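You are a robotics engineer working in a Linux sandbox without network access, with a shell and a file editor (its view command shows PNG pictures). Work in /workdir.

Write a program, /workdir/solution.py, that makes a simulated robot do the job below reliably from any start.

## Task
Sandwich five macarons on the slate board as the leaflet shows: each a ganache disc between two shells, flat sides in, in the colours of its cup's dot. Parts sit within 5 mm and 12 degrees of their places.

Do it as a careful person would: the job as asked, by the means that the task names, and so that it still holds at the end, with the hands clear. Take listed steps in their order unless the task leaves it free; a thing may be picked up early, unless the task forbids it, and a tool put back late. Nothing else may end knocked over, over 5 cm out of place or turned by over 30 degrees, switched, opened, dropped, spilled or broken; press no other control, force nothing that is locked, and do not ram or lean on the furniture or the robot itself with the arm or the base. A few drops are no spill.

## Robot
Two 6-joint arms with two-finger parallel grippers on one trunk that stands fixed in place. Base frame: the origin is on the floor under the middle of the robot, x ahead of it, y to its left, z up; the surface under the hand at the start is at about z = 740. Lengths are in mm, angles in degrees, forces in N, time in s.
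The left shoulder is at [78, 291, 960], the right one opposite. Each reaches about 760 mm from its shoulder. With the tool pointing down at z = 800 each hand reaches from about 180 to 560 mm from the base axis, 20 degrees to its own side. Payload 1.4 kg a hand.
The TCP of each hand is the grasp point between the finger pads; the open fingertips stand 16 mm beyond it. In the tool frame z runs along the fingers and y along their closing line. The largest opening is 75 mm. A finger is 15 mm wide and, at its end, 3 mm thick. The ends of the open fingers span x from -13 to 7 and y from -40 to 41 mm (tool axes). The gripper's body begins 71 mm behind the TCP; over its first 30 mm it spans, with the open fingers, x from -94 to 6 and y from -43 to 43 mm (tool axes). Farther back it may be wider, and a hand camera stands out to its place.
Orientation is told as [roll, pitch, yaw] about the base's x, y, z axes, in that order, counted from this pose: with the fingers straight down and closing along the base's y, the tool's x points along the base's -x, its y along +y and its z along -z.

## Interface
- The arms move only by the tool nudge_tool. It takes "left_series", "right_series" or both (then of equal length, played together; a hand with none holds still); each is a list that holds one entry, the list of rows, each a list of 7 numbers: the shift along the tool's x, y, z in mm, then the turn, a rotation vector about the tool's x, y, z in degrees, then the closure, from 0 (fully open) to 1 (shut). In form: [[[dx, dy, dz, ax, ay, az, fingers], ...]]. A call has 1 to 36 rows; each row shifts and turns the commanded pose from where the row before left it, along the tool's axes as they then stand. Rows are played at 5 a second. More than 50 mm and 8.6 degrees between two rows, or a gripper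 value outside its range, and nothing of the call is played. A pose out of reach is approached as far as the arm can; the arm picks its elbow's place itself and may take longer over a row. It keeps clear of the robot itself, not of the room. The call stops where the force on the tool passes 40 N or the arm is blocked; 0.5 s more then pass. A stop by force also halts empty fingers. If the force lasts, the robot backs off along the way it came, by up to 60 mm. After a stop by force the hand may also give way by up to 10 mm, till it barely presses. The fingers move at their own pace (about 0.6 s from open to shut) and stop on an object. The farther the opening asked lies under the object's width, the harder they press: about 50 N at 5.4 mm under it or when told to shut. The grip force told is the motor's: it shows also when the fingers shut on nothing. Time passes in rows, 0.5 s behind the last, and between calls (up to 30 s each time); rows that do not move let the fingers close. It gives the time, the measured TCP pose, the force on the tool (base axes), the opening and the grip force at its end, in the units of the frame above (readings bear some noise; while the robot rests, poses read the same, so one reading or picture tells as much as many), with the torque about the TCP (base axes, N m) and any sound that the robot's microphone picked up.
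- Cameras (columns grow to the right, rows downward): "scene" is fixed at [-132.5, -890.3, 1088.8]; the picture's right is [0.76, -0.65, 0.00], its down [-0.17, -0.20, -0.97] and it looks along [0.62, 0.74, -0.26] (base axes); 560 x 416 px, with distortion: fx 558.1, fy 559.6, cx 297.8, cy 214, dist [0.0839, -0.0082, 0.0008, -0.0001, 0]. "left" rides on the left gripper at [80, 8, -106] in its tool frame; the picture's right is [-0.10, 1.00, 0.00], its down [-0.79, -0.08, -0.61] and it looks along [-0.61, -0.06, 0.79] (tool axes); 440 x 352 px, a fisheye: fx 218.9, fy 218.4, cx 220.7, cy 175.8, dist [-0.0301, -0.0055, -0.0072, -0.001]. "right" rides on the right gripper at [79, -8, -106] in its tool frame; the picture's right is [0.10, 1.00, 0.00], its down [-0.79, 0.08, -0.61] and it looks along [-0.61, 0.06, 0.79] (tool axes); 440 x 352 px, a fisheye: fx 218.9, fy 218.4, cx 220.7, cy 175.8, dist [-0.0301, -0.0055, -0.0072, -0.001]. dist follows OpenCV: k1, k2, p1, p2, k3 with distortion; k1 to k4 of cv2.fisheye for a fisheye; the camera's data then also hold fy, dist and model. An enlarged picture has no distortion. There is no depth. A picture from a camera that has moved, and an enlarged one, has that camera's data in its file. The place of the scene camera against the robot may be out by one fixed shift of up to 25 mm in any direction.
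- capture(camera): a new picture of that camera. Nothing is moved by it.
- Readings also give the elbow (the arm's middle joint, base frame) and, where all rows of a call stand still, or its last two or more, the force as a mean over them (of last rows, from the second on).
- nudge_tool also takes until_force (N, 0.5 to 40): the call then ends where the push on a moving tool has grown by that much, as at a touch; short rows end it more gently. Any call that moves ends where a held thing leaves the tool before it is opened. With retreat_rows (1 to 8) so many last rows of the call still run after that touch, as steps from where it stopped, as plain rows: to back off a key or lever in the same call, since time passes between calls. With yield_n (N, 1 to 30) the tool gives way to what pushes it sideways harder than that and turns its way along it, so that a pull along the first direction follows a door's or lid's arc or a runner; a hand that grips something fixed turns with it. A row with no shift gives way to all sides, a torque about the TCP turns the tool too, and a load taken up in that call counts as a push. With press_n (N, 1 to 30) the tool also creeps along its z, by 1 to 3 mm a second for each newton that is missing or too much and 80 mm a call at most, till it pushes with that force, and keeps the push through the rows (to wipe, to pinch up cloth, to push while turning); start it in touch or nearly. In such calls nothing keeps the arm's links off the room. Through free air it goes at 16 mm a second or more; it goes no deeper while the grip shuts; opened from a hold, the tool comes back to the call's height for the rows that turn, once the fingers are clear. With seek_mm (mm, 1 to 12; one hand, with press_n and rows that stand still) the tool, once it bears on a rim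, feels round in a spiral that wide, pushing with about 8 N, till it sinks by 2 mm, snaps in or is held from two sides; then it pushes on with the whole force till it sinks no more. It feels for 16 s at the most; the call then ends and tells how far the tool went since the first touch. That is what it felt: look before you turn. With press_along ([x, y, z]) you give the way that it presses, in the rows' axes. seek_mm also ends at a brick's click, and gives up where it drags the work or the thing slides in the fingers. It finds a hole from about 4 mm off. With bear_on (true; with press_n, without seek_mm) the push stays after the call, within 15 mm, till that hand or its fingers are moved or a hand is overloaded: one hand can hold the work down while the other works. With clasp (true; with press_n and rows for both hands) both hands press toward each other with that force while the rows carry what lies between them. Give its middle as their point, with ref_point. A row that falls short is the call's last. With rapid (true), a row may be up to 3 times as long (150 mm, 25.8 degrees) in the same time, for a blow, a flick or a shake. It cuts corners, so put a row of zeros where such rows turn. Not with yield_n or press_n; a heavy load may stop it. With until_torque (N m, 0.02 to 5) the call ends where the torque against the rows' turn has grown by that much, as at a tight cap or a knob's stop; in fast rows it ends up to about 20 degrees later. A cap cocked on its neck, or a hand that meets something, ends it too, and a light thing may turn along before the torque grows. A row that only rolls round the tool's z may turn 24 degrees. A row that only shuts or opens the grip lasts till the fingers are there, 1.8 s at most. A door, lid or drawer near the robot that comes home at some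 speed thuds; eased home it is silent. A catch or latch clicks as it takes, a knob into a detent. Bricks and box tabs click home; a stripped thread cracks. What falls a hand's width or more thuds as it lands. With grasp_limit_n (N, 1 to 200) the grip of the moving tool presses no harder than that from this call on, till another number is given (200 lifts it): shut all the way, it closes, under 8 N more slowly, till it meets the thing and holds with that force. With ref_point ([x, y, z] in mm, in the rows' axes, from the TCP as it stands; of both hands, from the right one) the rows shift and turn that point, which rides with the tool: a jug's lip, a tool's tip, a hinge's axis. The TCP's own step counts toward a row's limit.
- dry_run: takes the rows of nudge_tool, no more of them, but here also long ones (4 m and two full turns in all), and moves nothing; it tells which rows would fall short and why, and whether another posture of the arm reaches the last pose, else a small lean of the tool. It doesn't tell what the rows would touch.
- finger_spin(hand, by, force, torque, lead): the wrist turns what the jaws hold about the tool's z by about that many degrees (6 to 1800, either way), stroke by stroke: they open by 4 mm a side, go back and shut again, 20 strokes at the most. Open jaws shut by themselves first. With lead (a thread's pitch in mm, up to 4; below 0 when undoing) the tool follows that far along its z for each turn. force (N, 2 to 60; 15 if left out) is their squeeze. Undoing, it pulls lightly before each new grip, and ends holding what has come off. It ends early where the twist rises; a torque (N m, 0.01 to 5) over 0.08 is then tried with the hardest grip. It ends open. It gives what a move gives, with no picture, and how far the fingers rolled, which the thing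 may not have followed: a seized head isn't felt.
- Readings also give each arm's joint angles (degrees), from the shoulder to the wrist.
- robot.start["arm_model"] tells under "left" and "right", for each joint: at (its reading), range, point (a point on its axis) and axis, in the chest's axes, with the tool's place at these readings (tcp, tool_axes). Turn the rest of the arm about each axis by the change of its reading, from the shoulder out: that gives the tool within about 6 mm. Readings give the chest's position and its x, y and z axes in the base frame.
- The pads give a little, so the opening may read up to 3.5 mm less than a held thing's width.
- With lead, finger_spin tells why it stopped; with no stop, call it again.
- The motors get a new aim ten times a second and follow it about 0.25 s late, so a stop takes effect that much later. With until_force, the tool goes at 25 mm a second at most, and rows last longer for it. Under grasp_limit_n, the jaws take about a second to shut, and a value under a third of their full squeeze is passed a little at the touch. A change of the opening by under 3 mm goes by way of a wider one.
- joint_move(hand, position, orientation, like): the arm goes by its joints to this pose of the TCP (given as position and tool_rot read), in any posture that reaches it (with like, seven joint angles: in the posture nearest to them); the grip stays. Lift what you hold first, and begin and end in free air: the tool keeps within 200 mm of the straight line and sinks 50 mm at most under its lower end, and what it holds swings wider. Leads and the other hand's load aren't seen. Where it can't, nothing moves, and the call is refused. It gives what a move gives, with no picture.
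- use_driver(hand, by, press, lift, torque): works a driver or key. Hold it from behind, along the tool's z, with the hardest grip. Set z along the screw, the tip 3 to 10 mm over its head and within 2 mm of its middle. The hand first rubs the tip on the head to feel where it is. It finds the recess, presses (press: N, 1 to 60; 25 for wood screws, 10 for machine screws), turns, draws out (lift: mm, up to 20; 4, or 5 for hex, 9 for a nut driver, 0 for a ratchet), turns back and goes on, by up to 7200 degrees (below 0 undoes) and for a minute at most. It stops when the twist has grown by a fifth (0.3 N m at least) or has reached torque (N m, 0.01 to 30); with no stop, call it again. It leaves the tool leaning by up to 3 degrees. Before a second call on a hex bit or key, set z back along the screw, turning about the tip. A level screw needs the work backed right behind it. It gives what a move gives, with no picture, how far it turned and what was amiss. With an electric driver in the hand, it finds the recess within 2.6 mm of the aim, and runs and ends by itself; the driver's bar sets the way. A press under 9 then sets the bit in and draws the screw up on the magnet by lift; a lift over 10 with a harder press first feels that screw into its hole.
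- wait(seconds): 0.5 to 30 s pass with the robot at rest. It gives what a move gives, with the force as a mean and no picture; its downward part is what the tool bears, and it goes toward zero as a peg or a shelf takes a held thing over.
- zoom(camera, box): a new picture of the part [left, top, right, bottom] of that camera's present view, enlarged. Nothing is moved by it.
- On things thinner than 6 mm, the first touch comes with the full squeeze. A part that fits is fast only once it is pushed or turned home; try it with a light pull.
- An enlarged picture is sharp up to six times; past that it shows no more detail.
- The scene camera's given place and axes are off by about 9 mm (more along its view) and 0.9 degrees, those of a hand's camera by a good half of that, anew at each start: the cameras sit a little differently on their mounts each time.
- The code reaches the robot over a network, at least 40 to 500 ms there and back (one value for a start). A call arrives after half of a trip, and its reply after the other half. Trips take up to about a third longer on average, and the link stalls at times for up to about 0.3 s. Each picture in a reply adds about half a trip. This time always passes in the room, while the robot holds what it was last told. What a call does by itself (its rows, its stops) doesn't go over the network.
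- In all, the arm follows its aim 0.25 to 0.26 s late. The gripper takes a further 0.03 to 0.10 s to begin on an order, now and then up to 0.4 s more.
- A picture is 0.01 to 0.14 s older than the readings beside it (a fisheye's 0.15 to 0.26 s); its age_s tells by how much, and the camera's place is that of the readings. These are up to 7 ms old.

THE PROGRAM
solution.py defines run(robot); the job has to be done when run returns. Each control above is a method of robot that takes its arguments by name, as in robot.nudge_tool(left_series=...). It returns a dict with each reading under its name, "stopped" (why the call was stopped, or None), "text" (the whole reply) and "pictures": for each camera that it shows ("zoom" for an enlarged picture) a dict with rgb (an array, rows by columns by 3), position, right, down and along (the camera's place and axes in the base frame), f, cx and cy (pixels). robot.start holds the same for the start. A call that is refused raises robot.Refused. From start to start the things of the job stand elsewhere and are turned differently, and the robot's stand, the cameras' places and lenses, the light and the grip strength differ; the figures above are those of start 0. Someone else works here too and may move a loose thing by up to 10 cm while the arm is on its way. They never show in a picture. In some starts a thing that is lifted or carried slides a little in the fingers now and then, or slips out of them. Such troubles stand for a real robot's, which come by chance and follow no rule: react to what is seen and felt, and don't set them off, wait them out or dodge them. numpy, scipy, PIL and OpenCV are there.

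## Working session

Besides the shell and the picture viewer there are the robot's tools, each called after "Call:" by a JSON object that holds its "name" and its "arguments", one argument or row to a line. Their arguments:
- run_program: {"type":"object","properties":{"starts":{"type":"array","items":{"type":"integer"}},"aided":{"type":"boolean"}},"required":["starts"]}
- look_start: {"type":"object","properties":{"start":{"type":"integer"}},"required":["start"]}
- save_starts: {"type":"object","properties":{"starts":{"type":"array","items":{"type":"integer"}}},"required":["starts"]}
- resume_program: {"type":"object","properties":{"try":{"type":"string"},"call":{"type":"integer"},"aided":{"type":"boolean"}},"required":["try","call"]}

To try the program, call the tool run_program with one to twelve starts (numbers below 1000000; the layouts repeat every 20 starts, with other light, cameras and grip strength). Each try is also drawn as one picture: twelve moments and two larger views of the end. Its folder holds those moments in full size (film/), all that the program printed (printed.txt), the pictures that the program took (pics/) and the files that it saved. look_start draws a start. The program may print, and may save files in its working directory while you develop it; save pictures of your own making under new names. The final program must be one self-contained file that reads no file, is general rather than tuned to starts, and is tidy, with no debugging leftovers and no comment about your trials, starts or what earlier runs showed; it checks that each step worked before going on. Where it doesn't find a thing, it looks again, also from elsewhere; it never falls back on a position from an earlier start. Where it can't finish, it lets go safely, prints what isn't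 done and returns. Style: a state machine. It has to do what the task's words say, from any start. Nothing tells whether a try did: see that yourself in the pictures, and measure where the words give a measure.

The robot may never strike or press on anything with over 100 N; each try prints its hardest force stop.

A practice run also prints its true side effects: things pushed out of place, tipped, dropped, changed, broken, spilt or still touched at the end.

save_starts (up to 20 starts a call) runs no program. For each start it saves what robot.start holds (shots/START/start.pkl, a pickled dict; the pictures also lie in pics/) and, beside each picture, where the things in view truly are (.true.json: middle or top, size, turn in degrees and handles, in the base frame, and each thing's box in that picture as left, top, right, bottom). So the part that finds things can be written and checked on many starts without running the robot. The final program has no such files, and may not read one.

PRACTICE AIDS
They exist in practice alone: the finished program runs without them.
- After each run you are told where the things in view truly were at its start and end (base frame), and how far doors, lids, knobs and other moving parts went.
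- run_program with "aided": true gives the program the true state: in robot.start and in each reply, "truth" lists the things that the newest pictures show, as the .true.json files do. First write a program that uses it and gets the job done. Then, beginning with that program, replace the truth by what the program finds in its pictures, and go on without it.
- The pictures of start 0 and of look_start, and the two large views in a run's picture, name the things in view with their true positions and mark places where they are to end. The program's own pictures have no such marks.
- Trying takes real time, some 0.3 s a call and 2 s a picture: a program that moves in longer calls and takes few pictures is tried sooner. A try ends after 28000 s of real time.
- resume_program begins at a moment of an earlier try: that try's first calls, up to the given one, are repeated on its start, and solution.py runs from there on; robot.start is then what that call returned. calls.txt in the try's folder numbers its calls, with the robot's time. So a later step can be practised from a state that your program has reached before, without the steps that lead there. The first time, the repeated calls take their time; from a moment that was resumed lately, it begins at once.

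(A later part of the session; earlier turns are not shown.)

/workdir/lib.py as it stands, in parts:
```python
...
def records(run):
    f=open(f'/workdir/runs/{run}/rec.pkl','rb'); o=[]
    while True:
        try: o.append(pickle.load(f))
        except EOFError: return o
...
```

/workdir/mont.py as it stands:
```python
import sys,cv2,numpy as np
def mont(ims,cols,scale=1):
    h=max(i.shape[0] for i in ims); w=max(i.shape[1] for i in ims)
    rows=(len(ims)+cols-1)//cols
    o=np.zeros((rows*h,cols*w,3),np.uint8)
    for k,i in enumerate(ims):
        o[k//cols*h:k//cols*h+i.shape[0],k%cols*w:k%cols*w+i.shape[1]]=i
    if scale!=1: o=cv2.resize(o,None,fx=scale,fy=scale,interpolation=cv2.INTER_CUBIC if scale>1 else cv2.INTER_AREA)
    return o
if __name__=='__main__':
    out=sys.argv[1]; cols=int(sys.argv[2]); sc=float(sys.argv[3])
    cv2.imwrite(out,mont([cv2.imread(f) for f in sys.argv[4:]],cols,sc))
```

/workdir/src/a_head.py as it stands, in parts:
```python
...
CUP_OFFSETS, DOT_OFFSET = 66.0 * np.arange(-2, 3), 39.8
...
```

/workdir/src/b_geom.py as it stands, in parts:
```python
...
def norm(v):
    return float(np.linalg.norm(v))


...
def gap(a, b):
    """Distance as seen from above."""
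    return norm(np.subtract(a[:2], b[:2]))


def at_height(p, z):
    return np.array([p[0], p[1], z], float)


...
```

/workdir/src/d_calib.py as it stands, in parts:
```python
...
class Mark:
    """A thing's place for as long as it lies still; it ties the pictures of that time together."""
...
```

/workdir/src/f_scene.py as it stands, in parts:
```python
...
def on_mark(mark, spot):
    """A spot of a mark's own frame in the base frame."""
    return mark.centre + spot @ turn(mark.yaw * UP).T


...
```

Call:
{"name": "run_program", "arguments": {
  "starts": [20,23,26,28,33,35,14,12,9,17,1,2],
  "aided": true
}}

```text
start 20: the program ran to its end; ended at 663 s after 483 calls; force stops 0; side effects: none; picture: runs/015_start20/film.png
truly, at the start (base frame, mm): slate board middle [382.0, -237.0, 749.0], turned -107.0 degrees; green shell middle [515.0, 89.0, 749.0], turned 85.0 degrees; chocolate ganache disc middle [464.0, -582.0, 748.0], turned -105.0 degrees; green shell middle [522.0, 156.0, 749.0], turned -95.0 degrees; yellow shell middle [315.0, 108.0, 749.0], turned 85.0 degrees; mango ganache disc middle [401.0, -505.0, 748.0], turned -103.0 degrees; yellow shell middle [322.0, 175.0, 749.0], turned -95.0 degrees; purple shell middle [449.0, 95.0, 749.0], turned 85.0 degrees; vanilla ganache disc middle [400.0, -564.0, 748.0], turned -105.0 degrees; purple shell middle [455.0, 163.0, 749.0], turned -95.0 degrees; brown shell middle [582.0, 82.0, 749.0], turned 85.0 degrees; caramel ganache disc middle [546.0, -535.0, 748.0], turned -105.0 degrees; brown shell middle [588.0, 150.0, 749.0], turned -95.0 degrees; blue shell middle [382.0, 101.0, 749.0], turned 85.0 degrees; raspberry ganache disc middle [481.0, -518.0, 748.0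], turned -105.0 degrees; blue shell middle [388.0, 169.0, 749.0], turned -95.0 degrees
truly, at the end (base frame, mm): slate board middle [382.0, -237.0, 749.0], turned -107.0 degrees; green shell middle [434.0, -115.0, 759.0], turned 91.0 degrees; chocolate ganache disc middle [434.0, -116.0, 768.0], turned -52.0 degrees; green shell middle [435.0, -115.0, 778.0], turned -126.0 degrees; yellow shell middle [414.0, -178.0, 759.0], turned 46.0 degrees; mango ganache disc middle [420.0, -176.0, 768.0], turned -54.0 degrees; yellow shell middle [416.0, -178.0, 778.0], turned -138.0 degrees; purple shell middle [395.0, -241.0, 759.0], turned 50.0 degrees; vanilla ganache disc middle [397.0, -241.0, 768.0], turned -57.0 degrees; purple shell middle [398.0, -240.0, 778.0], turned -161.0 degrees; brown shell middle [376.0, -304.0, 759.0], turned -21.0 degrees; caramel ganache disc middle [379.0, -305.0, 768.0], turned -80.0 degrees; brown shell middle [378.0, -304.0, 778.0], turned -149.0 degrees; blue shell middle [356.0, -367.0, 759.0], turned 19.0 degrees; raspberry ganache disc middle [357.0, -370.0, 768.0], turned -92.0 degrees; blue shell middle [354.0, -366.0, 778.0], turned -163.0 degrees

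start 23: the program ran to its end; ended at 932 s after 490 calls; force stops 0; side effects: none; picture: runs/015_start23/film.png
truly, at the start (base frame, mm): slate board middle [432.0, -184.0, 749.0], turned 83.0 degrees; green shell middle [617.0, 113.0, 749.0], turned 99.0 degrees; chocolate ganache disc middle [448.0, -533.0, 748.0], turned -101.0 degrees; green shell middle [607.0, 180.0, 749.0], turned -81.0 degrees; yellow shell middle [418.0, 83.0, 749.0], turned 99.0 degrees; mango ganache disc middle [394.0, -456.0, 748.0], turned -101.0 degrees; yellow shell middle [408.0, 150.0, 749.0], turned -81.0 degrees; purple shell middle [551.0, 103.0, 749.0], turned 99.0 degrees; vanilla ganache disc middle [382.0, -521.0, 748.0], turned -101.0 degrees; purple shell middle [540.0, 170.0, 749.0], turned -81.0 degrees; brown shell middle [683.0, 123.0, 749.0], turned 99.0 degrees; caramel ganache disc middle [526.0, -480.0, 748.0], turned -101.0 degrees; brown shell middle [673.0, 190.0, 749.0], turned -81.0 degrees; blue shell middle [484.0, 93.0, 749.0], turned 99.0 degrees; raspberry ganache disc middle [467.0, -479.0, 748.0], turned 78.0 degrees; blue shell middle [459.0, 170.0, 749.0], turned 96.0 degrees
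truly, at the end (base frame, mm): slate board middle [432.0, -184.0, 749.0], turned 83.0 degrees; green shell middle [404.0, -314.0, 759.0], turned 38.0 degrees; chocolate ganache disc middle [404.0, -314.0, 768.0], turned -73.0 degrees; green shell middle [404.0, -315.0, 778.0], turned -148.0 degrees; yellow shell middle [411.0, -248.0, 759.0], turned 59.0 degrees; mango ganache disc middle [411.0, -249.0, 768.0], turned -69.0 degrees; yellow shell middle [412.0, -249.0, 778.0], turned -125.0 degrees; purple shell middle [419.0, -183.0, 759.0], turned 57.0 degrees; vanilla ganache disc middle [423.0, -182.0, 768.0], turned -42.0 degrees; purple shell middle [419.0, -182.0, 778.0], turned -124.0 degrees; brown shell middle [426.0, -117.0, 759.0], turned 64.0 degrees; caramel ganache disc middle [427.0, -118.0, 768.0], turned -53.0 degrees; brown shell middle [428.0, -117.0, 778.0], turned -122.0 degrees; blue shell middle [434.0, -52.0, 759.0], turned 82.0 degrees; raspberry ganache disc middle [434.0, -53.0, 768.0], turned 134.0 degrees; blue shell middle [435.0, -52.0, 778.0], turned 70.0 degrees

start 26: the program ran to its end; ended at 724 s after 416 calls; force stops 0; side effects: none; picture: runs/015_start26/film.png
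truly, at the start (base frame, mm): slate board middle [322.0, -170.0, 749.0], turned 106.0 degrees; green shell middle [547.0, 88.0, 749.0], turned 94.0 degrees; chocolate ganache disc middle [421.0, -598.0, 748.0], turned -91.0 degrees; green shell middle [543.0, 156.0, 749.0], turned -86.0 degrees; yellow shell middle [347.0, 75.0, 749.0], turned 94.0 degrees; mango ganache disc middle [356.0, -530.0, 748.0], turned -91.0 degrees; yellow shell middle [342.0, 143.0, 749.0], turned -86.0 degrees; purple shell middle [481.0, 84.0, 749.0], turned 94.0 degrees; vanilla ganache disc middle [354.0, -596.0, 748.0], turned -91.0 degrees; purple shell middle [476.0, 152.0, 749.0], turned -86.0 degrees; brown shell middle [614.0, 93.0, 749.0], turned 94.0 degrees; caramel ganache disc middle [486.0, -523.0, 748.0], turned 11.0 degrees; brown shell middle [610.0, 161.0, 749.0], turned -86.0 degrees; blue shell middle [414.0, 79.0, 749.0], turned 94.0 degrees; raspberry ganache disc middle [429.0, -523.0, 748.0], turned 90.0 degrees; blue shell middle [409.0, 147.0, 749.0], turned -86.0 degrees
truly, at the end (base frame, mm): slate board middle [323.0, -170.0, 749.0], turned 106.0 degrees; green shell middle [347.0, -300.0, 759.0], turned 23.0 degrees; chocolate ganache disc middle [345.0, -301.0, 768.0], turned -51.0 degrees; green shell middle [348.0, -300.0, 778.0], turned -151.0 degrees; yellow shell middle [329.0, -237.0, 759.0], turned 69.0 degrees; mango ganache disc middle [329.0, -237.0, 768.0], turned -24.0 degrees; yellow shell middle [328.0, -237.0, 778.0], turned -130.0 degrees; purple shell middle [310.0, -173.0, 759.0], turned 70.0 degrees; vanilla ganache disc middle [313.0, -171.0, 768.0], turned -5.0 degrees; purple shell middle [311.0, -173.0, 778.0], turned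 -133.0 degrees; brown shell middle [292.0, -110.0, 759.0], turned 39.0 degrees; caramel ganache disc middle [291.0, -112.0, 768.0], turned 76.0 degrees; brown shell middle [292.0, -111.0, 778.0], turned -149.0 degrees; blue shell middle [274.0, -47.0, 759.0], turned 53.0 degrees; raspberry ganache disc middle [272.0, -47.0, 768.0], turned -168.0 degrees; blue shell middle [274.0, -48.0, 778.0], turned -138.0 degrees

start 28: the program ran to its end; ended at 869 s after 516 calls; force stops 0; side effects: none; picture: runs/015_start28/film.png
truly, at the start (base frame, mm): slate board middle [312.0, -147.0, 749.0], turned -71.0 degrees; green shell middle [467.0, 145.0, 749.0], turned 83.0 degrees; chocolate ganache disc middle [297.0, -542.0, 748.0], turned -90.0 degrees; green shell middle [476.0, 212.0, 749.0], turned -97.0 degrees; yellow shell middle [268.0, 170.0, 749.0], turned 83.0 degrees; mango ganache disc middle [228.0, -490.0, 748.0], turned -94.0 degrees; yellow shell middle [276.0, 237.0, 749.0], turned -97.0 degrees; purple shell middle [401.0, 153.0, 749.0], turned 83.0 degrees; vanilla ganache disc middle [230.0, -542.0, 748.0], turned -90.0 degrees; purple shell middle [409.0, 221.0, 749.0], turned -97.0 degrees; brown shell middle [534.0, 136.0, 749.0], turned 83.0 degrees; caramel ganache disc middle [364.0, -476.0, 748.0], turned -90.0 degrees; brown shell middle [542.0, 204.0, 749.0], turned -97.0 degrees; blue shell middle [334.0, 161.0, 749.0], turned 83.0 degrees; raspberry ganache disc middle [297.0, -476.0, 748.0], turned -90.0 degrees; blue shell middle [343.0, 229.0, 749.0], turned -97.0 degrees
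truly, at the end (base frame, mm): slate board middle [312.0, -147.0, 749.0], turned -71.0 degrees; green shell middle [283.0, -18.0, 759.0], turned 21.0 degrees; chocolate ganache disc middle [282.0, -20.0, 768.0], turned 12.0 degrees; green shell middle [284.0, -20.0, 778.0], turned -140.0 degrees; yellow shell middle [304.0, -81.0, 759.0], turned 58.0 degrees; mango ganache disc middle [306.0, -82.0, 768.0], turned 54.0 degrees; yellow shell middle [304.0, -82.0, 778.0], turned -106.0 degrees; purple shell middle [324.0, -143.0, 759.0], turned 46.0 degrees; vanilla ganache disc middle [331.0, -140.0, 768.0], turned 22.0 degrees; purple shell middle [329.0, -143.0, 778.0], turned -145.0 degrees; brown shell middle [346.0, -206.0, 759.0], turned 26.0 degrees; caramel ganache disc middle [347.0, -207.0, 768.0], turned -39.0 degrees; brown shell middle [346.0, -207.0, 778.0], turned -162.0 degrees; blue shell middle [367.0, -268.0, 759.0], turned 30.0 degrees; raspberry ganache disc middle [370.0, -269.0, 768.0], turned -48.0 degrees; blue shell middle [367.0, -268.0, 778.0], turned -165.0 degrees
Not done: the vanilla ganache is not in its place; the vanilla ganache was lost from sight.
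Not done: the purple upper shell is not in its place; the vanilla ganache was lost from sight.

start 33: the program ran to its end; ended at 650 s after 435 calls; force stops 0; side effects: none; picture: runs/015_start33/film.png
truly, at the start (base frame, mm): slate board middle [339.0, -118.0, 749.0], turned -87.0 degrees; green shell middle [418.0, 216.0, 749.0], turned 86.0 degrees; chocolate ganache disc middle [424.0, -485.0, 748.0], turned -93.0 degrees; green shell middle [422.0, 301.0, 749.0], turned 63.0 degrees; yellow shell middle [218.0, 229.0, 749.0], turned 86.0 degrees; mango ganache disc middle [361.0, -415.0, 748.0], turned -93.0 degrees; yellow shell middle [222.0, 297.0, 749.0], turned -94.0 degrees; purple shell middle [351.0, 221.0, 749.0], turned 86.0 degrees; vanilla ganache disc middle [357.0, -481.0, 748.0], turned -93.0 degrees; purple shell middle [356.0, 288.0, 749.0], turned -94.0 degrees; brown shell middle [485.0, 212.0, 749.0], turned 86.0 degrees; caramel ganache disc middle [494.0, -422.0, 748.0], turned -93.0 degrees; brown shell middle [490.0, 280.0, 749.0], turned -94.0 degrees; blue shell middle [285.0, 225.0, 749.0], turned 86.0 degrees; raspberry ganache disc middle [428.0, -419.0, 748.0], turned -93.0 degrees; blue shell middle [289.0, 293.0, 749.0], turned -94.0 degrees
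truly, at the end (base frame, mm): slate board middle [339.0, -118.0, 749.0], turned -87.0 degrees; green shell middle [345.0, 14.0, 759.0], turned 56.0 degrees; chocolate ganache disc middle [346.0, 14.0, 768.0], turned -18.0 degrees; green shell middle [345.0, 12.0, 778.0], turned 59.0 degrees; yellow shell middle [349.0, -51.0, 759.0], turned 59.0 degrees; mango ganache disc middle [348.0, -50.0, 768.0], turned -31.0 degrees; yellow shell middle [347.0, -53.0, 778.0], turned 157.0 degrees; purple shell middle [352.0, -118.0, 759.0], turned 48.0 degrees; vanilla ganache disc middle [353.0, -118.0, 768.0], turned -25.0 degrees; purple shell middle [352.0, -119.0, 778.0], turned -147.0 degrees; brown shell middle [355.0, -183.0, 759.0], turned 23.0 degrees; caramel ganache disc middle [357.0, -184.0, 768.0], turned -56.0 degrees; brown shell middle [354.0, -183.0, 778.0], turned -150.0 degrees; blue shell middle [359.0, -250.0, 759.0], turned 28.0 degrees; raspberry ganache disc middle [357.0, -244.0, 769.0], turned -66.0 degrees; blue shell middle [358.0, -247.0, 778.0], turned 115.0 degrees

start 35: the program ran to its end; ended at 997 s after 517 calls; force stops 0; side effects: none; picture: runs/015_start35/film.png
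truly, at the start (base frame, mm): slate board middle [474.0, -255.0, 749.0], turned -91.0 degrees; green shell middle [602.0, 44.0, 749.0], turned 92.0 degrees; chocolate ganache disc middle [512.0, -638.0, 748.0], turned -92.0 degrees; green shell middle [600.0, 112.0, 749.0], turned -88.0 degrees; yellow shell middle [402.0, 37.0, 749.0], turned 92.0 degrees; mango ganache disc middle [453.0, -554.0, 748.0], turned 163.0 degrees; yellow shell middle [399.0, 105.0, 749.0], turned -88.0 degrees; purple shell middle [536.0, 42.0, 749.0], turned 92.0 degrees; vanilla ganache disc middle [445.0, -636.0, 748.0], turned -92.0 degrees; purple shell middle [533.0, 110.0, 749.0], turned -88.0 degrees; brown shell middle [669.0, 47.0, 749.0], turned 92.0 degrees; caramel ganache disc middle [581.0, -575.0, 748.0], turned -92.0 degrees; brown shell middle [667.0, 115.0, 749.0], turned -88.0 degrees; blue shell middle [469.0, 39.0, 749.0], turned 92.0 degrees; raspberry ganache disc middle [515.0, -572.0, 748.0], turned -92.0 degrees; blue shell middle [466.0, 107.0, 749.0], turned -88.0 degrees
truly, at the end (base frame, mm): slate board middle [475.0, -255.0, 749.0], turned -91.0 degrees; green shell middle [490.0, -123.0, 759.0], turned 56.0 degrees; chocolate ganache disc middle [491.0, -123.0, 768.0], turned -31.0 degrees; green shell middle [491.0, -123.0, 778.0], turned -131.0 degrees; yellow shell middle [489.0, -189.0, 759.0], turned 61.0 degrees; mango ganache disc middle [490.0, -186.0, 768.0], turned -118.0 degrees; yellow shell middle [491.0, -189.0, 778.0], turned -123.0 degrees; purple shell middle [488.0, -255.0, 759.0], turned 48.0 degrees; purple shell middle [488.0, -255.0, 778.0], turned -145.0 degrees; brown shell middle [486.0, -321.0, 759.0], turned 27.0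 degrees; caramel ganache disc middle [489.0, -321.0, 768.0], turned -67.0 degrees; brown shell middle [488.0, -321.0, 778.0], turned -159.0 degrees; blue shell middle [485.0, -387.0, 759.0], turned 71.0 degrees; raspberry ganache disc middle [485.0, -390.0, 768.0], turned -70.0 degrees; blue shell middle [483.0, -388.0, 778.0], turned -144.0 degrees; folded t-shirt middle [248.0, 485.0, 771.0], turned -89.0 degrees

start 14: the program ran to its end; ended at 943 s after 597 calls; force stops 0; side effects: none; picture: runs/015_start14/film.png
truly, at the start (base frame, mm): slate board middle [451.0, -194.0, 749.0], turned -79.0 degrees; green shell middle [615.0, 77.0, 749.0], turned 91.0 degrees; chocolate ganache disc middle [433.0, -571.0, 748.0], turned 142.0 degrees; green shell middle [614.0, 145.0, 749.0], turned -89.0 degrees; yellow shell middle [414.0, 73.0, 749.0], turned 91.0 degrees; mango ganache disc middle [362.0, -491.0, 748.0], turned -87.0 degrees; yellow shell middle [413.0, 141.0, 749.0], turned -89.0 degrees; purple shell middle [548.0, 76.0, 749.0], turned 91.0 degrees; vanilla ganache disc middle [365.0, -557.0, 748.0], turned -87.0 degrees; purple shell middle [547.0, 144.0, 749.0], turned -89.0 degrees; brown shell middle [682.0, 79.0, 749.0], turned 91.0 degrees; caramel ganache disc middle [495.0, -485.0, 748.0], turned -87.0 degrees; brown shell middle [681.0, 147.0, 749.0], turned -89.0 degrees; blue shell middle [481.0, 74.0, 749.0], turned 91.0 degrees; raspberry ganache disc middle [428.0, -488.0, 748.0], turned -87.0 degrees; blue shell middle [480.0, 142.0, 749.0], turned -89.0 degrees
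truly, at the end (base frame, mm): slate board middle [451.0, -194.0, 749.0], turned -79.0 degrees; green shell middle [438.0, -62.0, 759.0], turned 97.0 degrees; chocolate ganache disc middle [439.0, -67.0, 768.0], turned -137.0 degrees; green shell middle [440.0, -63.0, 778.0], turned -119.0 degrees; yellow shell middle [451.0, -127.0, 759.0], turned 69.0 degrees; mango ganache disc middle [453.0, -127.0, 768.0], turned -27.0 degrees; yellow shell middle [453.0, -126.0, 778.0], turned -117.0 degrees; purple shell middle [465.0, -191.0, 759.0], turned 64.0 degrees; vanilla ganache disc middle [467.0, -192.0, 768.0], turned -27.0 degrees; purple shell middle [465.0, -192.0, 778.0], turned -140.0 degrees; brown shell middle [477.0, -256.0, 759.0], turned 32.0 degrees; caramel ganache disc middle [479.0, -257.0, 768.0], turned -56.0 degrees; brown shell middle [479.0, -256.0, 778.0], turned -153.0 degrees; blue shell middle [490.0, -322.0, 759.0], turned 38.0 degrees; raspberry ganache disc middle [494.0, -314.0, 768.0], turned -64.0 degrees; blue shell middle [495.0, -316.0, 778.0], turned -156.0 degrees
Not done: the raspberry ganache is not in its place; the raspberry ganache was lost from sight.
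Not done: the blue upper shell is not in its place; the raspberry ganache was lost from sight.

start 12: the program ran to its end; ended at 664 s after 437 calls; force stops 0; side effects: none; picture: runs/015_start12/film.png
truly, at the start (base frame, mm): slate board middle [367.0, -222.0, 749.0], turned -87.0 degrees; green shell middle [434.0, 97.0, 749.0], turned 91.0 degrees; chocolate ganache disc middle [428.0, -575.0, 748.0], turned -104.0 degrees; green shell middle [433.0, 164.0, 749.0], turned -89.0 degrees; yellow shell middle [234.0, 92.0, 749.0], turned 91.0 degrees; mango ganache disc middle [363.0, -485.0, 748.0], turned -136.0 degrees; yellow shell middle [232.0, 160.0, 749.0], turned -89.0 degrees; purple shell middle [367.0, 95.0, 749.0], turned 91.0 degrees; vanilla ganache disc middle [363.0, -558.0, 748.0], turned -104.0 degrees; purple shell middle [366.0, 163.0, 749.0], turned -89.0 degrees; brown shell middle [501.0, 98.0, 749.0], turned 91.0 degrees; caramel ganache disc middle [512.0, -518.0, 748.0], turned -58.0 degrees; brown shell middle [500.0, 166.0, 749.0], turned -89.0 degrees; blue shell middle [301.0, 93.0, 749.0], turned 91.0 degrees; raspberry ganache disc middle [444.0, -511.0, 748.0], turned -104.0 degrees; blue shell middle [299.0, 161.0, 749.0], turned -89.0 degrees
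truly, at the end (base frame, mm): slate board middle [367.0, -222.0, 749.0], turned -87.0 degrees; green shell middle [373.0, -89.0, 759.0], turned 80.0 degrees; chocolate ganache disc middle [373.0, -89.0, 768.0], turned -30.0 degrees; green shell middle [375.0, -91.0, 778.0], turned -124.0 degrees; yellow shell middle [377.0, -155.0, 759.0], turned 96.0 degrees; mango ganache disc middle [377.0, -155.0, 768.0], turned -77.0 degrees; yellow shell middle [379.0, -155.0, 778.0], turned -139.0 degrees; purple shell middle [381.0, -221.0, 759.0], turned 52.0 degrees; purple shell middle [380.0, -222.0, 778.0], turned -132.0 degrees; brown shell middle [384.0, -287.0, 759.0], turned 0.0 degrees; caramel ganache disc middle [384.0, -287.0, 768.0], turned -45.0 degrees; brown shell middle [386.0, -288.0, 778.0], turned -158.0 degrees; blue shell middle [388.0, -353.0, 759.0], turned 22.0 degrees; raspberry ganache disc middle [388.0, -352.0, 768.0], turned -86.0 degrees; blue shell middle [389.0, -354.0, 778.0], turned -163.0 degrees; ganache tray middle [436.0, -543.0, 744.0], turned -104.0 degrees

start 9: the program ran to its end; ended at 1013 s after 677 calls; force stops 0; side effects: none; picture: runs/015_start9/film.png
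truly, at the start (base frame, mm): slate board middle [433.0, -241.0, 749.0], turned -106.0 degrees; green shell middle [583.0, 113.0, 749.0], turned 86.0 degrees; chocolate ganache disc middle [544.0, -563.0, 748.0], turned -88.0 degrees; green shell middle [588.0, 181.0, 749.0], turned -94.0 degrees; yellow shell middle [383.0, 128.0, 749.0], turned 86.0 degrees; mango ganache disc middle [475.0, -499.0, 748.0], turned -88.0 degrees; yellow shell middle [388.0, 196.0, 749.0], turned -94.0 degrees; purple shell middle [516.0, 118.0, 749.0], turned 86.0 degrees; vanilla ganache disc middle [477.0, -565.0, 748.0], turned -88.0 degrees; purple shell middle [521.0, 186.0, 749.0], turned -94.0 degrees; brown shell middle [650.0, 108.0, 749.0], turned 86.0 degrees; caramel ganache disc middle [608.0, -495.0, 748.0], turned -88.0 degrees; brown shell middle [655.0, 176.0, 749.0], turned -94.0 degrees; blue shell middle [449.0, 123.0, 749.0], turned 86.0 degrees; raspberry ganache disc middle [542.0, -497.0, 748.0], turned -88.0 degrees; blue shell middle [454.0, 191.0, 749.0], turned -94.0 degrees
truly, at the end (base frame, mm): slate board middle [433.0, -241.0, 749.0], turned -106.0 degrees; green shell middle [482.0, -117.0, 759.0], turned 31.0 degrees; chocolate ganache disc middle [482.0, -118.0, 768.0], turned -37.0 degrees; green shell middle [481.0, -116.0, 778.0], turned -138.0 degrees; yellow shell middle [464.0, -180.0, 759.0], turned 50.0 degrees; mango ganache disc middle [469.0, -179.0, 768.0], turned -46.0 degrees; yellow shell middle [466.0, -180.0, 778.0], turned -141.0 degrees; purple shell middle [446.0, -244.0, 759.0], turned 35.0 degrees; vanilla ganache disc middle [449.0, -243.0, 768.0], turned -48.0 degrees; purple shell middle [449.0, -244.0, 778.0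], turned -126.0 degrees; brown shell middle [429.0, -307.0, 759.0], turned 42.0 degrees; caramel ganache disc middle [430.0, -308.0, 768.0], turned -80.0 degrees; brown shell middle [430.0, -308.0, 778.0], turned -136.0 degrees; blue shell middle [411.0, -371.0, 759.0], turned 29.0 degrees; raspberry ganache disc middle [411.0, -372.0, 768.0], turned -77.0 degrees; blue shell middle [412.0, -373.0, 778.0], turned -142.0 degrees

start 17: the program ran to its end; ended at 821 s after 480 calls; force stops 0; side effects: none; picture: runs/015_start17/film.png
truly, at the start (base frame, mm): slate board middle [477.0, -234.0, 749.0], turned -99.0 degrees; green shell middle [578.0, 52.0, 749.0], turned 94.0 degrees; chocolate ganache disc middle [448.0, -558.0, 748.0], turned -97.0 degrees; green shell middle [573.0, 120.0, 749.0], turned -86.0 degrees; yellow shell middle [377.0, 39.0, 749.0], turned 94.0 degrees; mango ganache disc middle [390.0, -484.0, 748.0], turned -97.0 degrees; yellow shell middle [372.0, 107.0, 749.0], turned -86.0 degrees; purple shell middle [511.0, 48.0, 749.0], turned 94.0 degrees; vanilla ganache disc middle [381.0, -549.0, 748.0], turned -97.0 degrees; purple shell middle [506.0, 116.0, 749.0], turned -86.0 degrees; brown shell middle [644.0, 57.0, 749.0], turned 94.0 degrees; caramel ganache disc middle [523.0, -501.0, 748.0], turned -97.0 degrees; brown shell middle [640.0, 140.0, 749.0], turned -91.0 degrees; blue shell middle [444.0, 44.0, 749.0], turned 94.0 degrees; raspberry ganache disc middle [462.0, -482.0, 748.0], turned -1.0 degrees; blue shell middle [439.0, 111.0, 749.0], turned -86.0 degrees
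truly, at the end (base frame, mm): slate board middle [477.0, -234.0, 749.0], turned -99.0 degrees; green shell middle [509.0, -105.0, 759.0], turned 55.0 degrees; chocolate ganache disc middle [509.0, -105.0, 768.0], turned -38.0 degrees; green shell middle [509.0, -104.0, 778.0], turned -131.0 degrees; yellow shell middle [500.0, -170.0, 759.0], turned 62.0 degrees; mango ganache disc middle [499.0, -171.0, 768.0], turned -50.0 degrees; yellow shell middle [500.0, -171.0, 778.0], turned -122.0 degrees; purple shell middle [490.0, -236.0, 759.0], turned 63.0 degrees; vanilla ganache disc middle [493.0, -234.0, 768.0], turned -49.0 degrees; purple shell middle [491.0, -236.0, 778.0], turned -144.0 degrees; brown shell middle [480.0, -301.0, 759.0], turned 27.0 degrees; caramel ganache disc middle [481.0, -301.0, 768.0], turned -74.0 degrees; brown shell middle [481.0, -301.0, 778.0], turned -164.0 degrees; blue shell middle [470.0, -366.0, 759.0], turned 41.0 degrees; raspberry ganache disc middle [470.0, -365.0, 768.0], turned 15.0 degrees; blue shell middle [471.0, -366.0, 778.0], turned -150.0 degrees

start 1: the program ran to its end; ended at 662 s after 432 calls; force stops 0; side effects: none; picture: runs/015_start1/film.png
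truly, at the start (base frame, mm): slate board middle [413.0, -183.0, 749.0], turned -91.0 degrees; green shell middle [479.0, 107.0, 749.0], turned 86.0 degrees; chocolate ganache disc middle [409.0, -584.0, 748.0], turned 179.0 degrees; green shell middle [484.0, 174.0, 749.0], turned -94.0 degrees; yellow shell middle [279.0, 121.0, 749.0], turned 86.0 degrees; mango ganache disc middle [362.0, -506.0, 748.0], turned -97.0 degrees; yellow shell middle [283.0, 189.0, 749.0], turned -94.0 degrees; purple shell middle [412.0, 111.0, 749.0], turned 86.0 degrees; vanilla ganache disc middle [353.0, -571.0, 748.0], turned -97.0 degrees; purple shell middle [417.0, 179.0, 749.0], turned -94.0 degrees; brown shell middle [546.0, 102.0, 749.0], turned 86.0 degrees; caramel ganache disc middle [494.0, -523.0, 748.0], turned -97.0 degrees; brown shell middle [551.0, 170.0, 749.0], turned -94.0 degrees; blue shell middle [345.0, 116.0, 749.0], turned 86.0 degrees; raspberry ganache disc middle [428.0, -514.0, 748.0], turned -97.0 degrees; blue shell middle [350.0, 184.0, 749.0], turned -94.0 degrees
truly, at the end (base frame, mm): slate board middle [413.0, -183.0, 749.0], turned -91.0 degrees; green shell middle [427.0, -51.0, 759.0], turned 66.0 degrees; chocolate ganache disc middle [427.0, -52.0, 768.0], turned -108.0 degrees; green shell middle [428.0, -52.0, 778.0], turned -121.0 degrees; yellow shell middle [427.0, -117.0, 759.0], turned 48.0 degrees; mango ganache disc middle [427.0, -116.0, 768.0], turned -36.0 degrees; yellow shell middle [428.0, -116.0, 778.0], turned -133.0 degrees; purple shell middle [426.0, -183.0, 759.0], turned 54.0 degrees; purple shell middle [429.0, -184.0, 778.0], turned -146.0 degrees; brown shell middle [426.0, -249.0, 759.0], turned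 12.0 degrees; caramel ganache disc middle [427.0, -249.0, 768.0], turned -62.0 degrees; brown shell middle [428.0, -249.0, 778.0], turned -159.0 degrees; blue shell middle [425.0, -315.0, 759.0], turned 28.0 degrees; raspberry ganache disc middle [427.0, -315.0, 768.0], turned -70.0 degrees; blue shell middle [426.0, -317.0, 778.0], turned -155.0 degrees; folded t-shirt middle [148.0, 535.0, 771.0], turned -89.0 degrees

start 2: the program ran to its end; ended at 762 s after 531 calls; force stops 0; side effects: none; picture: runs/015_start2/film.png
truly, at the start (base frame, mm): slate board middle [472.0, -213.0, 749.0], turned -85.0 degrees; green shell middle [522.0, 90.0, 749.0], turned 81.0 degrees; chocolate ganache disc middle [479.0, -574.0, 748.0], turned -91.0 degrees; green shell middle [533.0, 158.0, 749.0], turned -99.0 degrees; yellow shell middle [324.0, 122.0, 749.0], turned 81.0 degrees; mango ganache disc middle [414.0, -507.0, 748.0], turned -91.0 degrees; yellow shell middle [334.0, 189.0, 749.0], turned -99.0 degrees; purple shell middle [456.0, 101.0, 749.0], turned 81.0 degrees; vanilla ganache disc middle [412.0, -573.0, 748.0], turned -91.0 degrees; purple shell middle [467.0, 168.0, 749.0], turned -99.0 degrees; brown shell middle [588.0, 80.0, 749.0], turned 81.0 degrees; caramel ganache disc middle [548.0, -509.0, 748.0], turned -91.0 degrees; brown shell middle [599.0, 147.0, 749.0], turned -99.0 degrees; blue shell middle [390.0, 111.0, 749.0], turned 81.0 degrees; raspberry ganache disc middle [474.0, -489.0, 748.0], turned 115.0 degrees; blue shell middle [400.0, 178.0, 749.0], turned -99.0 degrees
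truly, at the end (base frame, mm): slate board middle [472.0, -213.0, 749.0], turned -85.0 degrees; green shell middle [474.0, -80.0, 759.0], turned 73.0 degrees; chocolate ganache disc middle [478.0, -83.0, 768.0], turned -30.0 degrees; green shell middle [475.0, -82.0, 778.0], turned -125.0 degrees; yellow shell middle [480.0, -146.0, 759.0], turned 44.0 degrees; mango ganache disc middle [480.0, -145.0, 768.0], turned -40.0 degrees; yellow shell middle [482.0, -145.0, 778.0], turned -141.0 degrees; purple shell middle [485.0, -211.0, 759.0], turned 50.0 degrees; vanilla ganache disc middle [486.0, -214.0, 768.0], turned -41.0 degrees; purple shell middle [487.0, -212.0, 778.0], turned -155.0 degrees; brown shell middle [491.0, -277.0, 759.0], turned 17.0 degrees; caramel ganache disc middle [493.0, -278.0, 768.0], turned -65.0 degrees; brown shell middle [492.0, -277.0, 778.0], turned -171.0 degrees; blue shell middle [497.0, -343.0, 759.0], turned 24.0 degrees; raspberry ganache disc middle [496.0, -343.0, 768.0], turned 163.0 degrees; blue shell middle [497.0, -343.0, 778.0], turned -176.0 degrees
```

```bash
cd /workdir && cat > score.py <<'E'
# per part: true offset at each stage (aided runs)
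from lib import *
import re
np.set_printoptions(precision=1)
def nums(s): return np.array([float(x) for x in re.findall(r'-?\d+\.?\d*',s)])
def offsets(T):
    B=[t for t in T if 'slate' in t['name']]
    if not B: return {}
    M=Mark(at_height(B[0]['centre'],0),B[0]['yaw']); o={}
    for t in T:
        if t['size'][0]<50 and 755<t['centre'][2]<781:
            k='g' if 'ganache' in t['name'] else 'l' if t['tilt']>90 else 'u'
            pl=min((on_mark(M,np.array([x,13.5,0])) for x in CUP_OFFSETS),key=lambda c:gap(c,t['centre']))
            if gap(pl,t['centre'])<25: o[t['name'].split()[0],k]=(np.array(t['centre'])-pl,min(t['tilt'],180-t['tilt']))
    return o
PAIR=dict(green='chocolate',yellow='mango',purple='vanilla',brown='caramel',blue='raspberry')
if __name__=='__main__':
  for run in sys.argv[1:]:
    R=records(run); last={}; first={}; st=None
    for l in open(f'runs/{run}/log.txt'):
        if l.startswith('=='): st=l.split()
        elif l.startswith(' pic'):
            o=offsets(R[int(l.split()[1])][2]['truth']); last.update(o)
            if st[1]=='CHECK' and (st[2],st[3][0]) in o: first.setdefault((st[2],st[3][0]),o[st[2],st[3][0]])
    f=lambda D,k:'%.1f'%norm(D[k][0][:2]) if k in D else ' - '
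    print(run[4:].ljust(8),' | '.join(' '.join(k[1]+f(first,k)+'>'+f(last,k) for k in((s,'l'),(g,'g'),(s,'u'))) for s,g in PAIR.items()))
E
python3 score.py $(cd runs; ls -d 015_*)
for r in runs/015_*; do echo -n "${r#runs/015_} "; grep "^==" $r/log.txt | awk '{k=substr($3,1,3) substr($4,1,1); if(k!=p){printf "\n%s:",k; p=k}; printf " %s",substr($2,1,3)}' | grep -vE ": APP GRA CAR AIM CLO SET REL CHE CHO( INS)?$|: CHE CHO INS( WIN)?$|Non: SUR CHO|^$" | sed 's/APP GRA CAR AIM CLO SET/>/g; s/CLO SET/+/g; s/REL CHE CHO/./g' | tr '\n' ';'; echo; done
```

```text
start1   l3.1>1.8 g2.8>1.9 u1.1>1.1 | l0.7>0.7 g2.1>1.4 u1.3>1.3 | l0.6>0.6 g2.8>3.7 u2.6>2.6 | l1.6>0.7 g0.4>1.7 u2.7>2.7 | l0.8>0.8 g0.8>2.8 u2.5>2.5
start12  l0.7>0.7 g1.6>0.7 u2.1>2.1 | l0.6>0.4 g0.4>0.4 u2.0>2.0 | l0.6>0.6 g2.0>2.8 u0.9>0.9 | l1.0>0.2 g1.0>0.2 u2.2>2.2 | l1.2>0.6 g1.2>1.3 u1.8>1.8
start14  l3.0>1.1 g2.1>5.2 u1.5>1.5 | l0.8>0.8 g0.8>1.4 u1.5>1.5 | l0.5>0.9 g1.8>2.8 u0.9>0.9 | l2.2>0.3 g1.4>2.3 u2.2>2.2 | l0.6>1.1 g2.1>8.4 u3.9>7.5
start17  l2.1>2.1 g2.1>2.1 u2.6>2.6 | l1.1>1.1 g1.7>1.7 u0.7>0.7 | l0.4>0.4 g2.7>3.4 u0.7>0.7 | l1.2>0.3 g0.3>1.0 u1.0>1.0 | l1.4>0.6 g1.6>1.5 u1.4>1.4
start2   l0.3>0.3 g1.7>4.9 u2.0>2.0 | l1.1>0.3 g0.7>1.1 u3.3>2.5 | l1.7>0.9 g0.5>2.2 u1.6>1.6 | l2.2>0.6 g0.5>1.8 u1.0>1.0 | l1.1>0.3 g3.0>1.0 u2.2>0.3
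start20  l0.6>0.6 g0.6>1.4 u1.5>1.5 | l0.8>0.3 g0.8>6.1 u3.3>1.8 | l0.1>0.1 g1.1>2.1 u3.2>3.2 | l1.9>0.4 g0.4>3.5 u2.4>2.4 | l1.1>0.4 g1.3>2.9 u2.6>2.6
start23  l3.0>1.6 g0.8>1.6 u2.2>2.2 | l0.5>0.5 g0.6>1.2 u1.8>1.8 | l2.3>0.8 g3.4>4.4 u0.5>0.5 | l0.7>0.7 g1.3>1.2 u1.4>1.4 | l1.0>1.0 g1.8>1.8 u0.7>0.7
start26  l1.7>0.8 g0.6>1.5 u1.7>1.7 | l1.2>0.8 g0.8>0.8 u0.8>0.3 | l0.7>0.7 g2.1>4.0 u2.1>1.2 | l1.7>0.3 g0.9>1.9 u0.7>0.7 | l0.9>0.4 g0.9>1.6 u1.8>1.2
start28  l1.1>1.2 g0.8>2.2 u3.1>3.1 | l1.8>1.1 g1.7>3.3 u1.9>1.9 | l0.9>0.9 g1.4>6.8 u3.3>4.3 | l3.1>1.0 g2.0>2.1 u2.0>2.0 | l1.8>0.9 g2.4>2.8 u3.3>0.9
start33  l0.8>0.8 g0.7>0.7 u2.6>2.6 | l1.2>0.4 g1.7>1.7 u2.6>2.6 | l1.8>0.9 g0.9>0.9 u1.8>1.8 | l1.9>1.0 g1.3>1.3 u1.9>1.9 | l0.4>1.0 g1.8>5.6 u2.5>2.5
start35  l1.8>0.8 g0.3>0.3 u0.3>0.3 | l0.7>0.7 g1.4>3.3 u1.4>1.4 | l0.9>0.6 g1.3>1.3 u0.6>0.6 | l0.8>1.4 g0.7>1.7 u0.7>0.7 | l1.4>1.2 g0.8>3.0 u3.3>3.3
start9   l3.4>0.9 g1.4>0.4 u2.3>2.3 | l1.3>1.3 g0.9>5.3 u3.6>2.2 | l2.4>0.7 g2.7>3.5 u3.1>3.1 | l1.8>1.7 g0.8>2.2 u4.2>2.2 | l0.8>1.5 g1.5>1.5 u2.8>2.8
start1 brol: > . > .;greu: > + + .;puru: > . > .;brou: > . > . INS;
start12 purl: > + .;blul: > + .;brol: > . > .;yell: APP SEE CHO APP SEE CHO APP CHO > .;brou: > . > .;yelu: > . > . INS;
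start14 Non: SUR SUR CHO;blul: APP SEE CHO > .;purl: > . > .;grel: > . > + .;brol: > . > + + .;puru: > . > .;bluu: > . > . APP GRA CAR AIM TUR CAR AIM + .;rasg: APP SEE CHO;brou: > . > . INS;
start17 grel: > . > .;brol: > . > .;chog: > + .;bluu: APP SEE CHO > .;greu: > . > .;puru: > . > + .;brou: > . > . INS;
start2 purl: > + + .;grel: APP SEE CHO > .;brol: > . > + + .;rasg: APP GRA CHO > .;greu: > + + .;puru: > . > .;bluu: > . > . > .;brou: > . > . INS;yelu: CHE CHO > . INS;
start20 brol: APP SEE CHO > . > + .;vang: > + .;yelu: > + + . > .;bluu: > + .;puru: > . > .;brou: > . APP GRA CHO > . INS;
start23 purl: > . > + .;grel: > . > .;brol: > . > .;puru: > . > .;greu: > . > .;brou: > . > . INS;
start26 grel: > . > .;brol: > . > .;greu: > . > . INS CHE CHO INS;
start28 purl: > + + .;brol: > + + . > .;mang: > + .;puru: > . APP GRA CAR AIM TUR CAR AIM + .;vang: APP SEE CHO;yelu: > + .;bluu: > . APP SEE CHO > . > . INS;
start33 vang: > + + .;greu: APP GRA CHO > + . APP CHE CHO;brou: APP GRA CAR AIM TUR CAR AIM + .;carg: APP CHE CHO;bluu: > . > .;
start35 blul: APP GRA CHO > .;purl: APP GRA CHO > . > .;grel: > . > .;brol: > REL CHE SEE CHO > .;mang: APP GRA CHO > .;yelu: > + .;puru: > . > .;greu: > . > .;brou: > . > + . INS;
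start9 blul: > + + .;purl: > . > + + .;grel: > . > + .;brol: > . > + + .;vang: > + .;chog: > + .;carg: > . > .;greu: > . > .;yelu: > . > . > .;puru: > . APP SEE CHO > . APP CHE CHO;bluu: > . > .;brou: > . APP GRA CAR AIM TUR CAR AIM + .;carg: APP CHE CHO;brou: > . > . INS;puru: CHE CHO APP CHE CHO INS;
```

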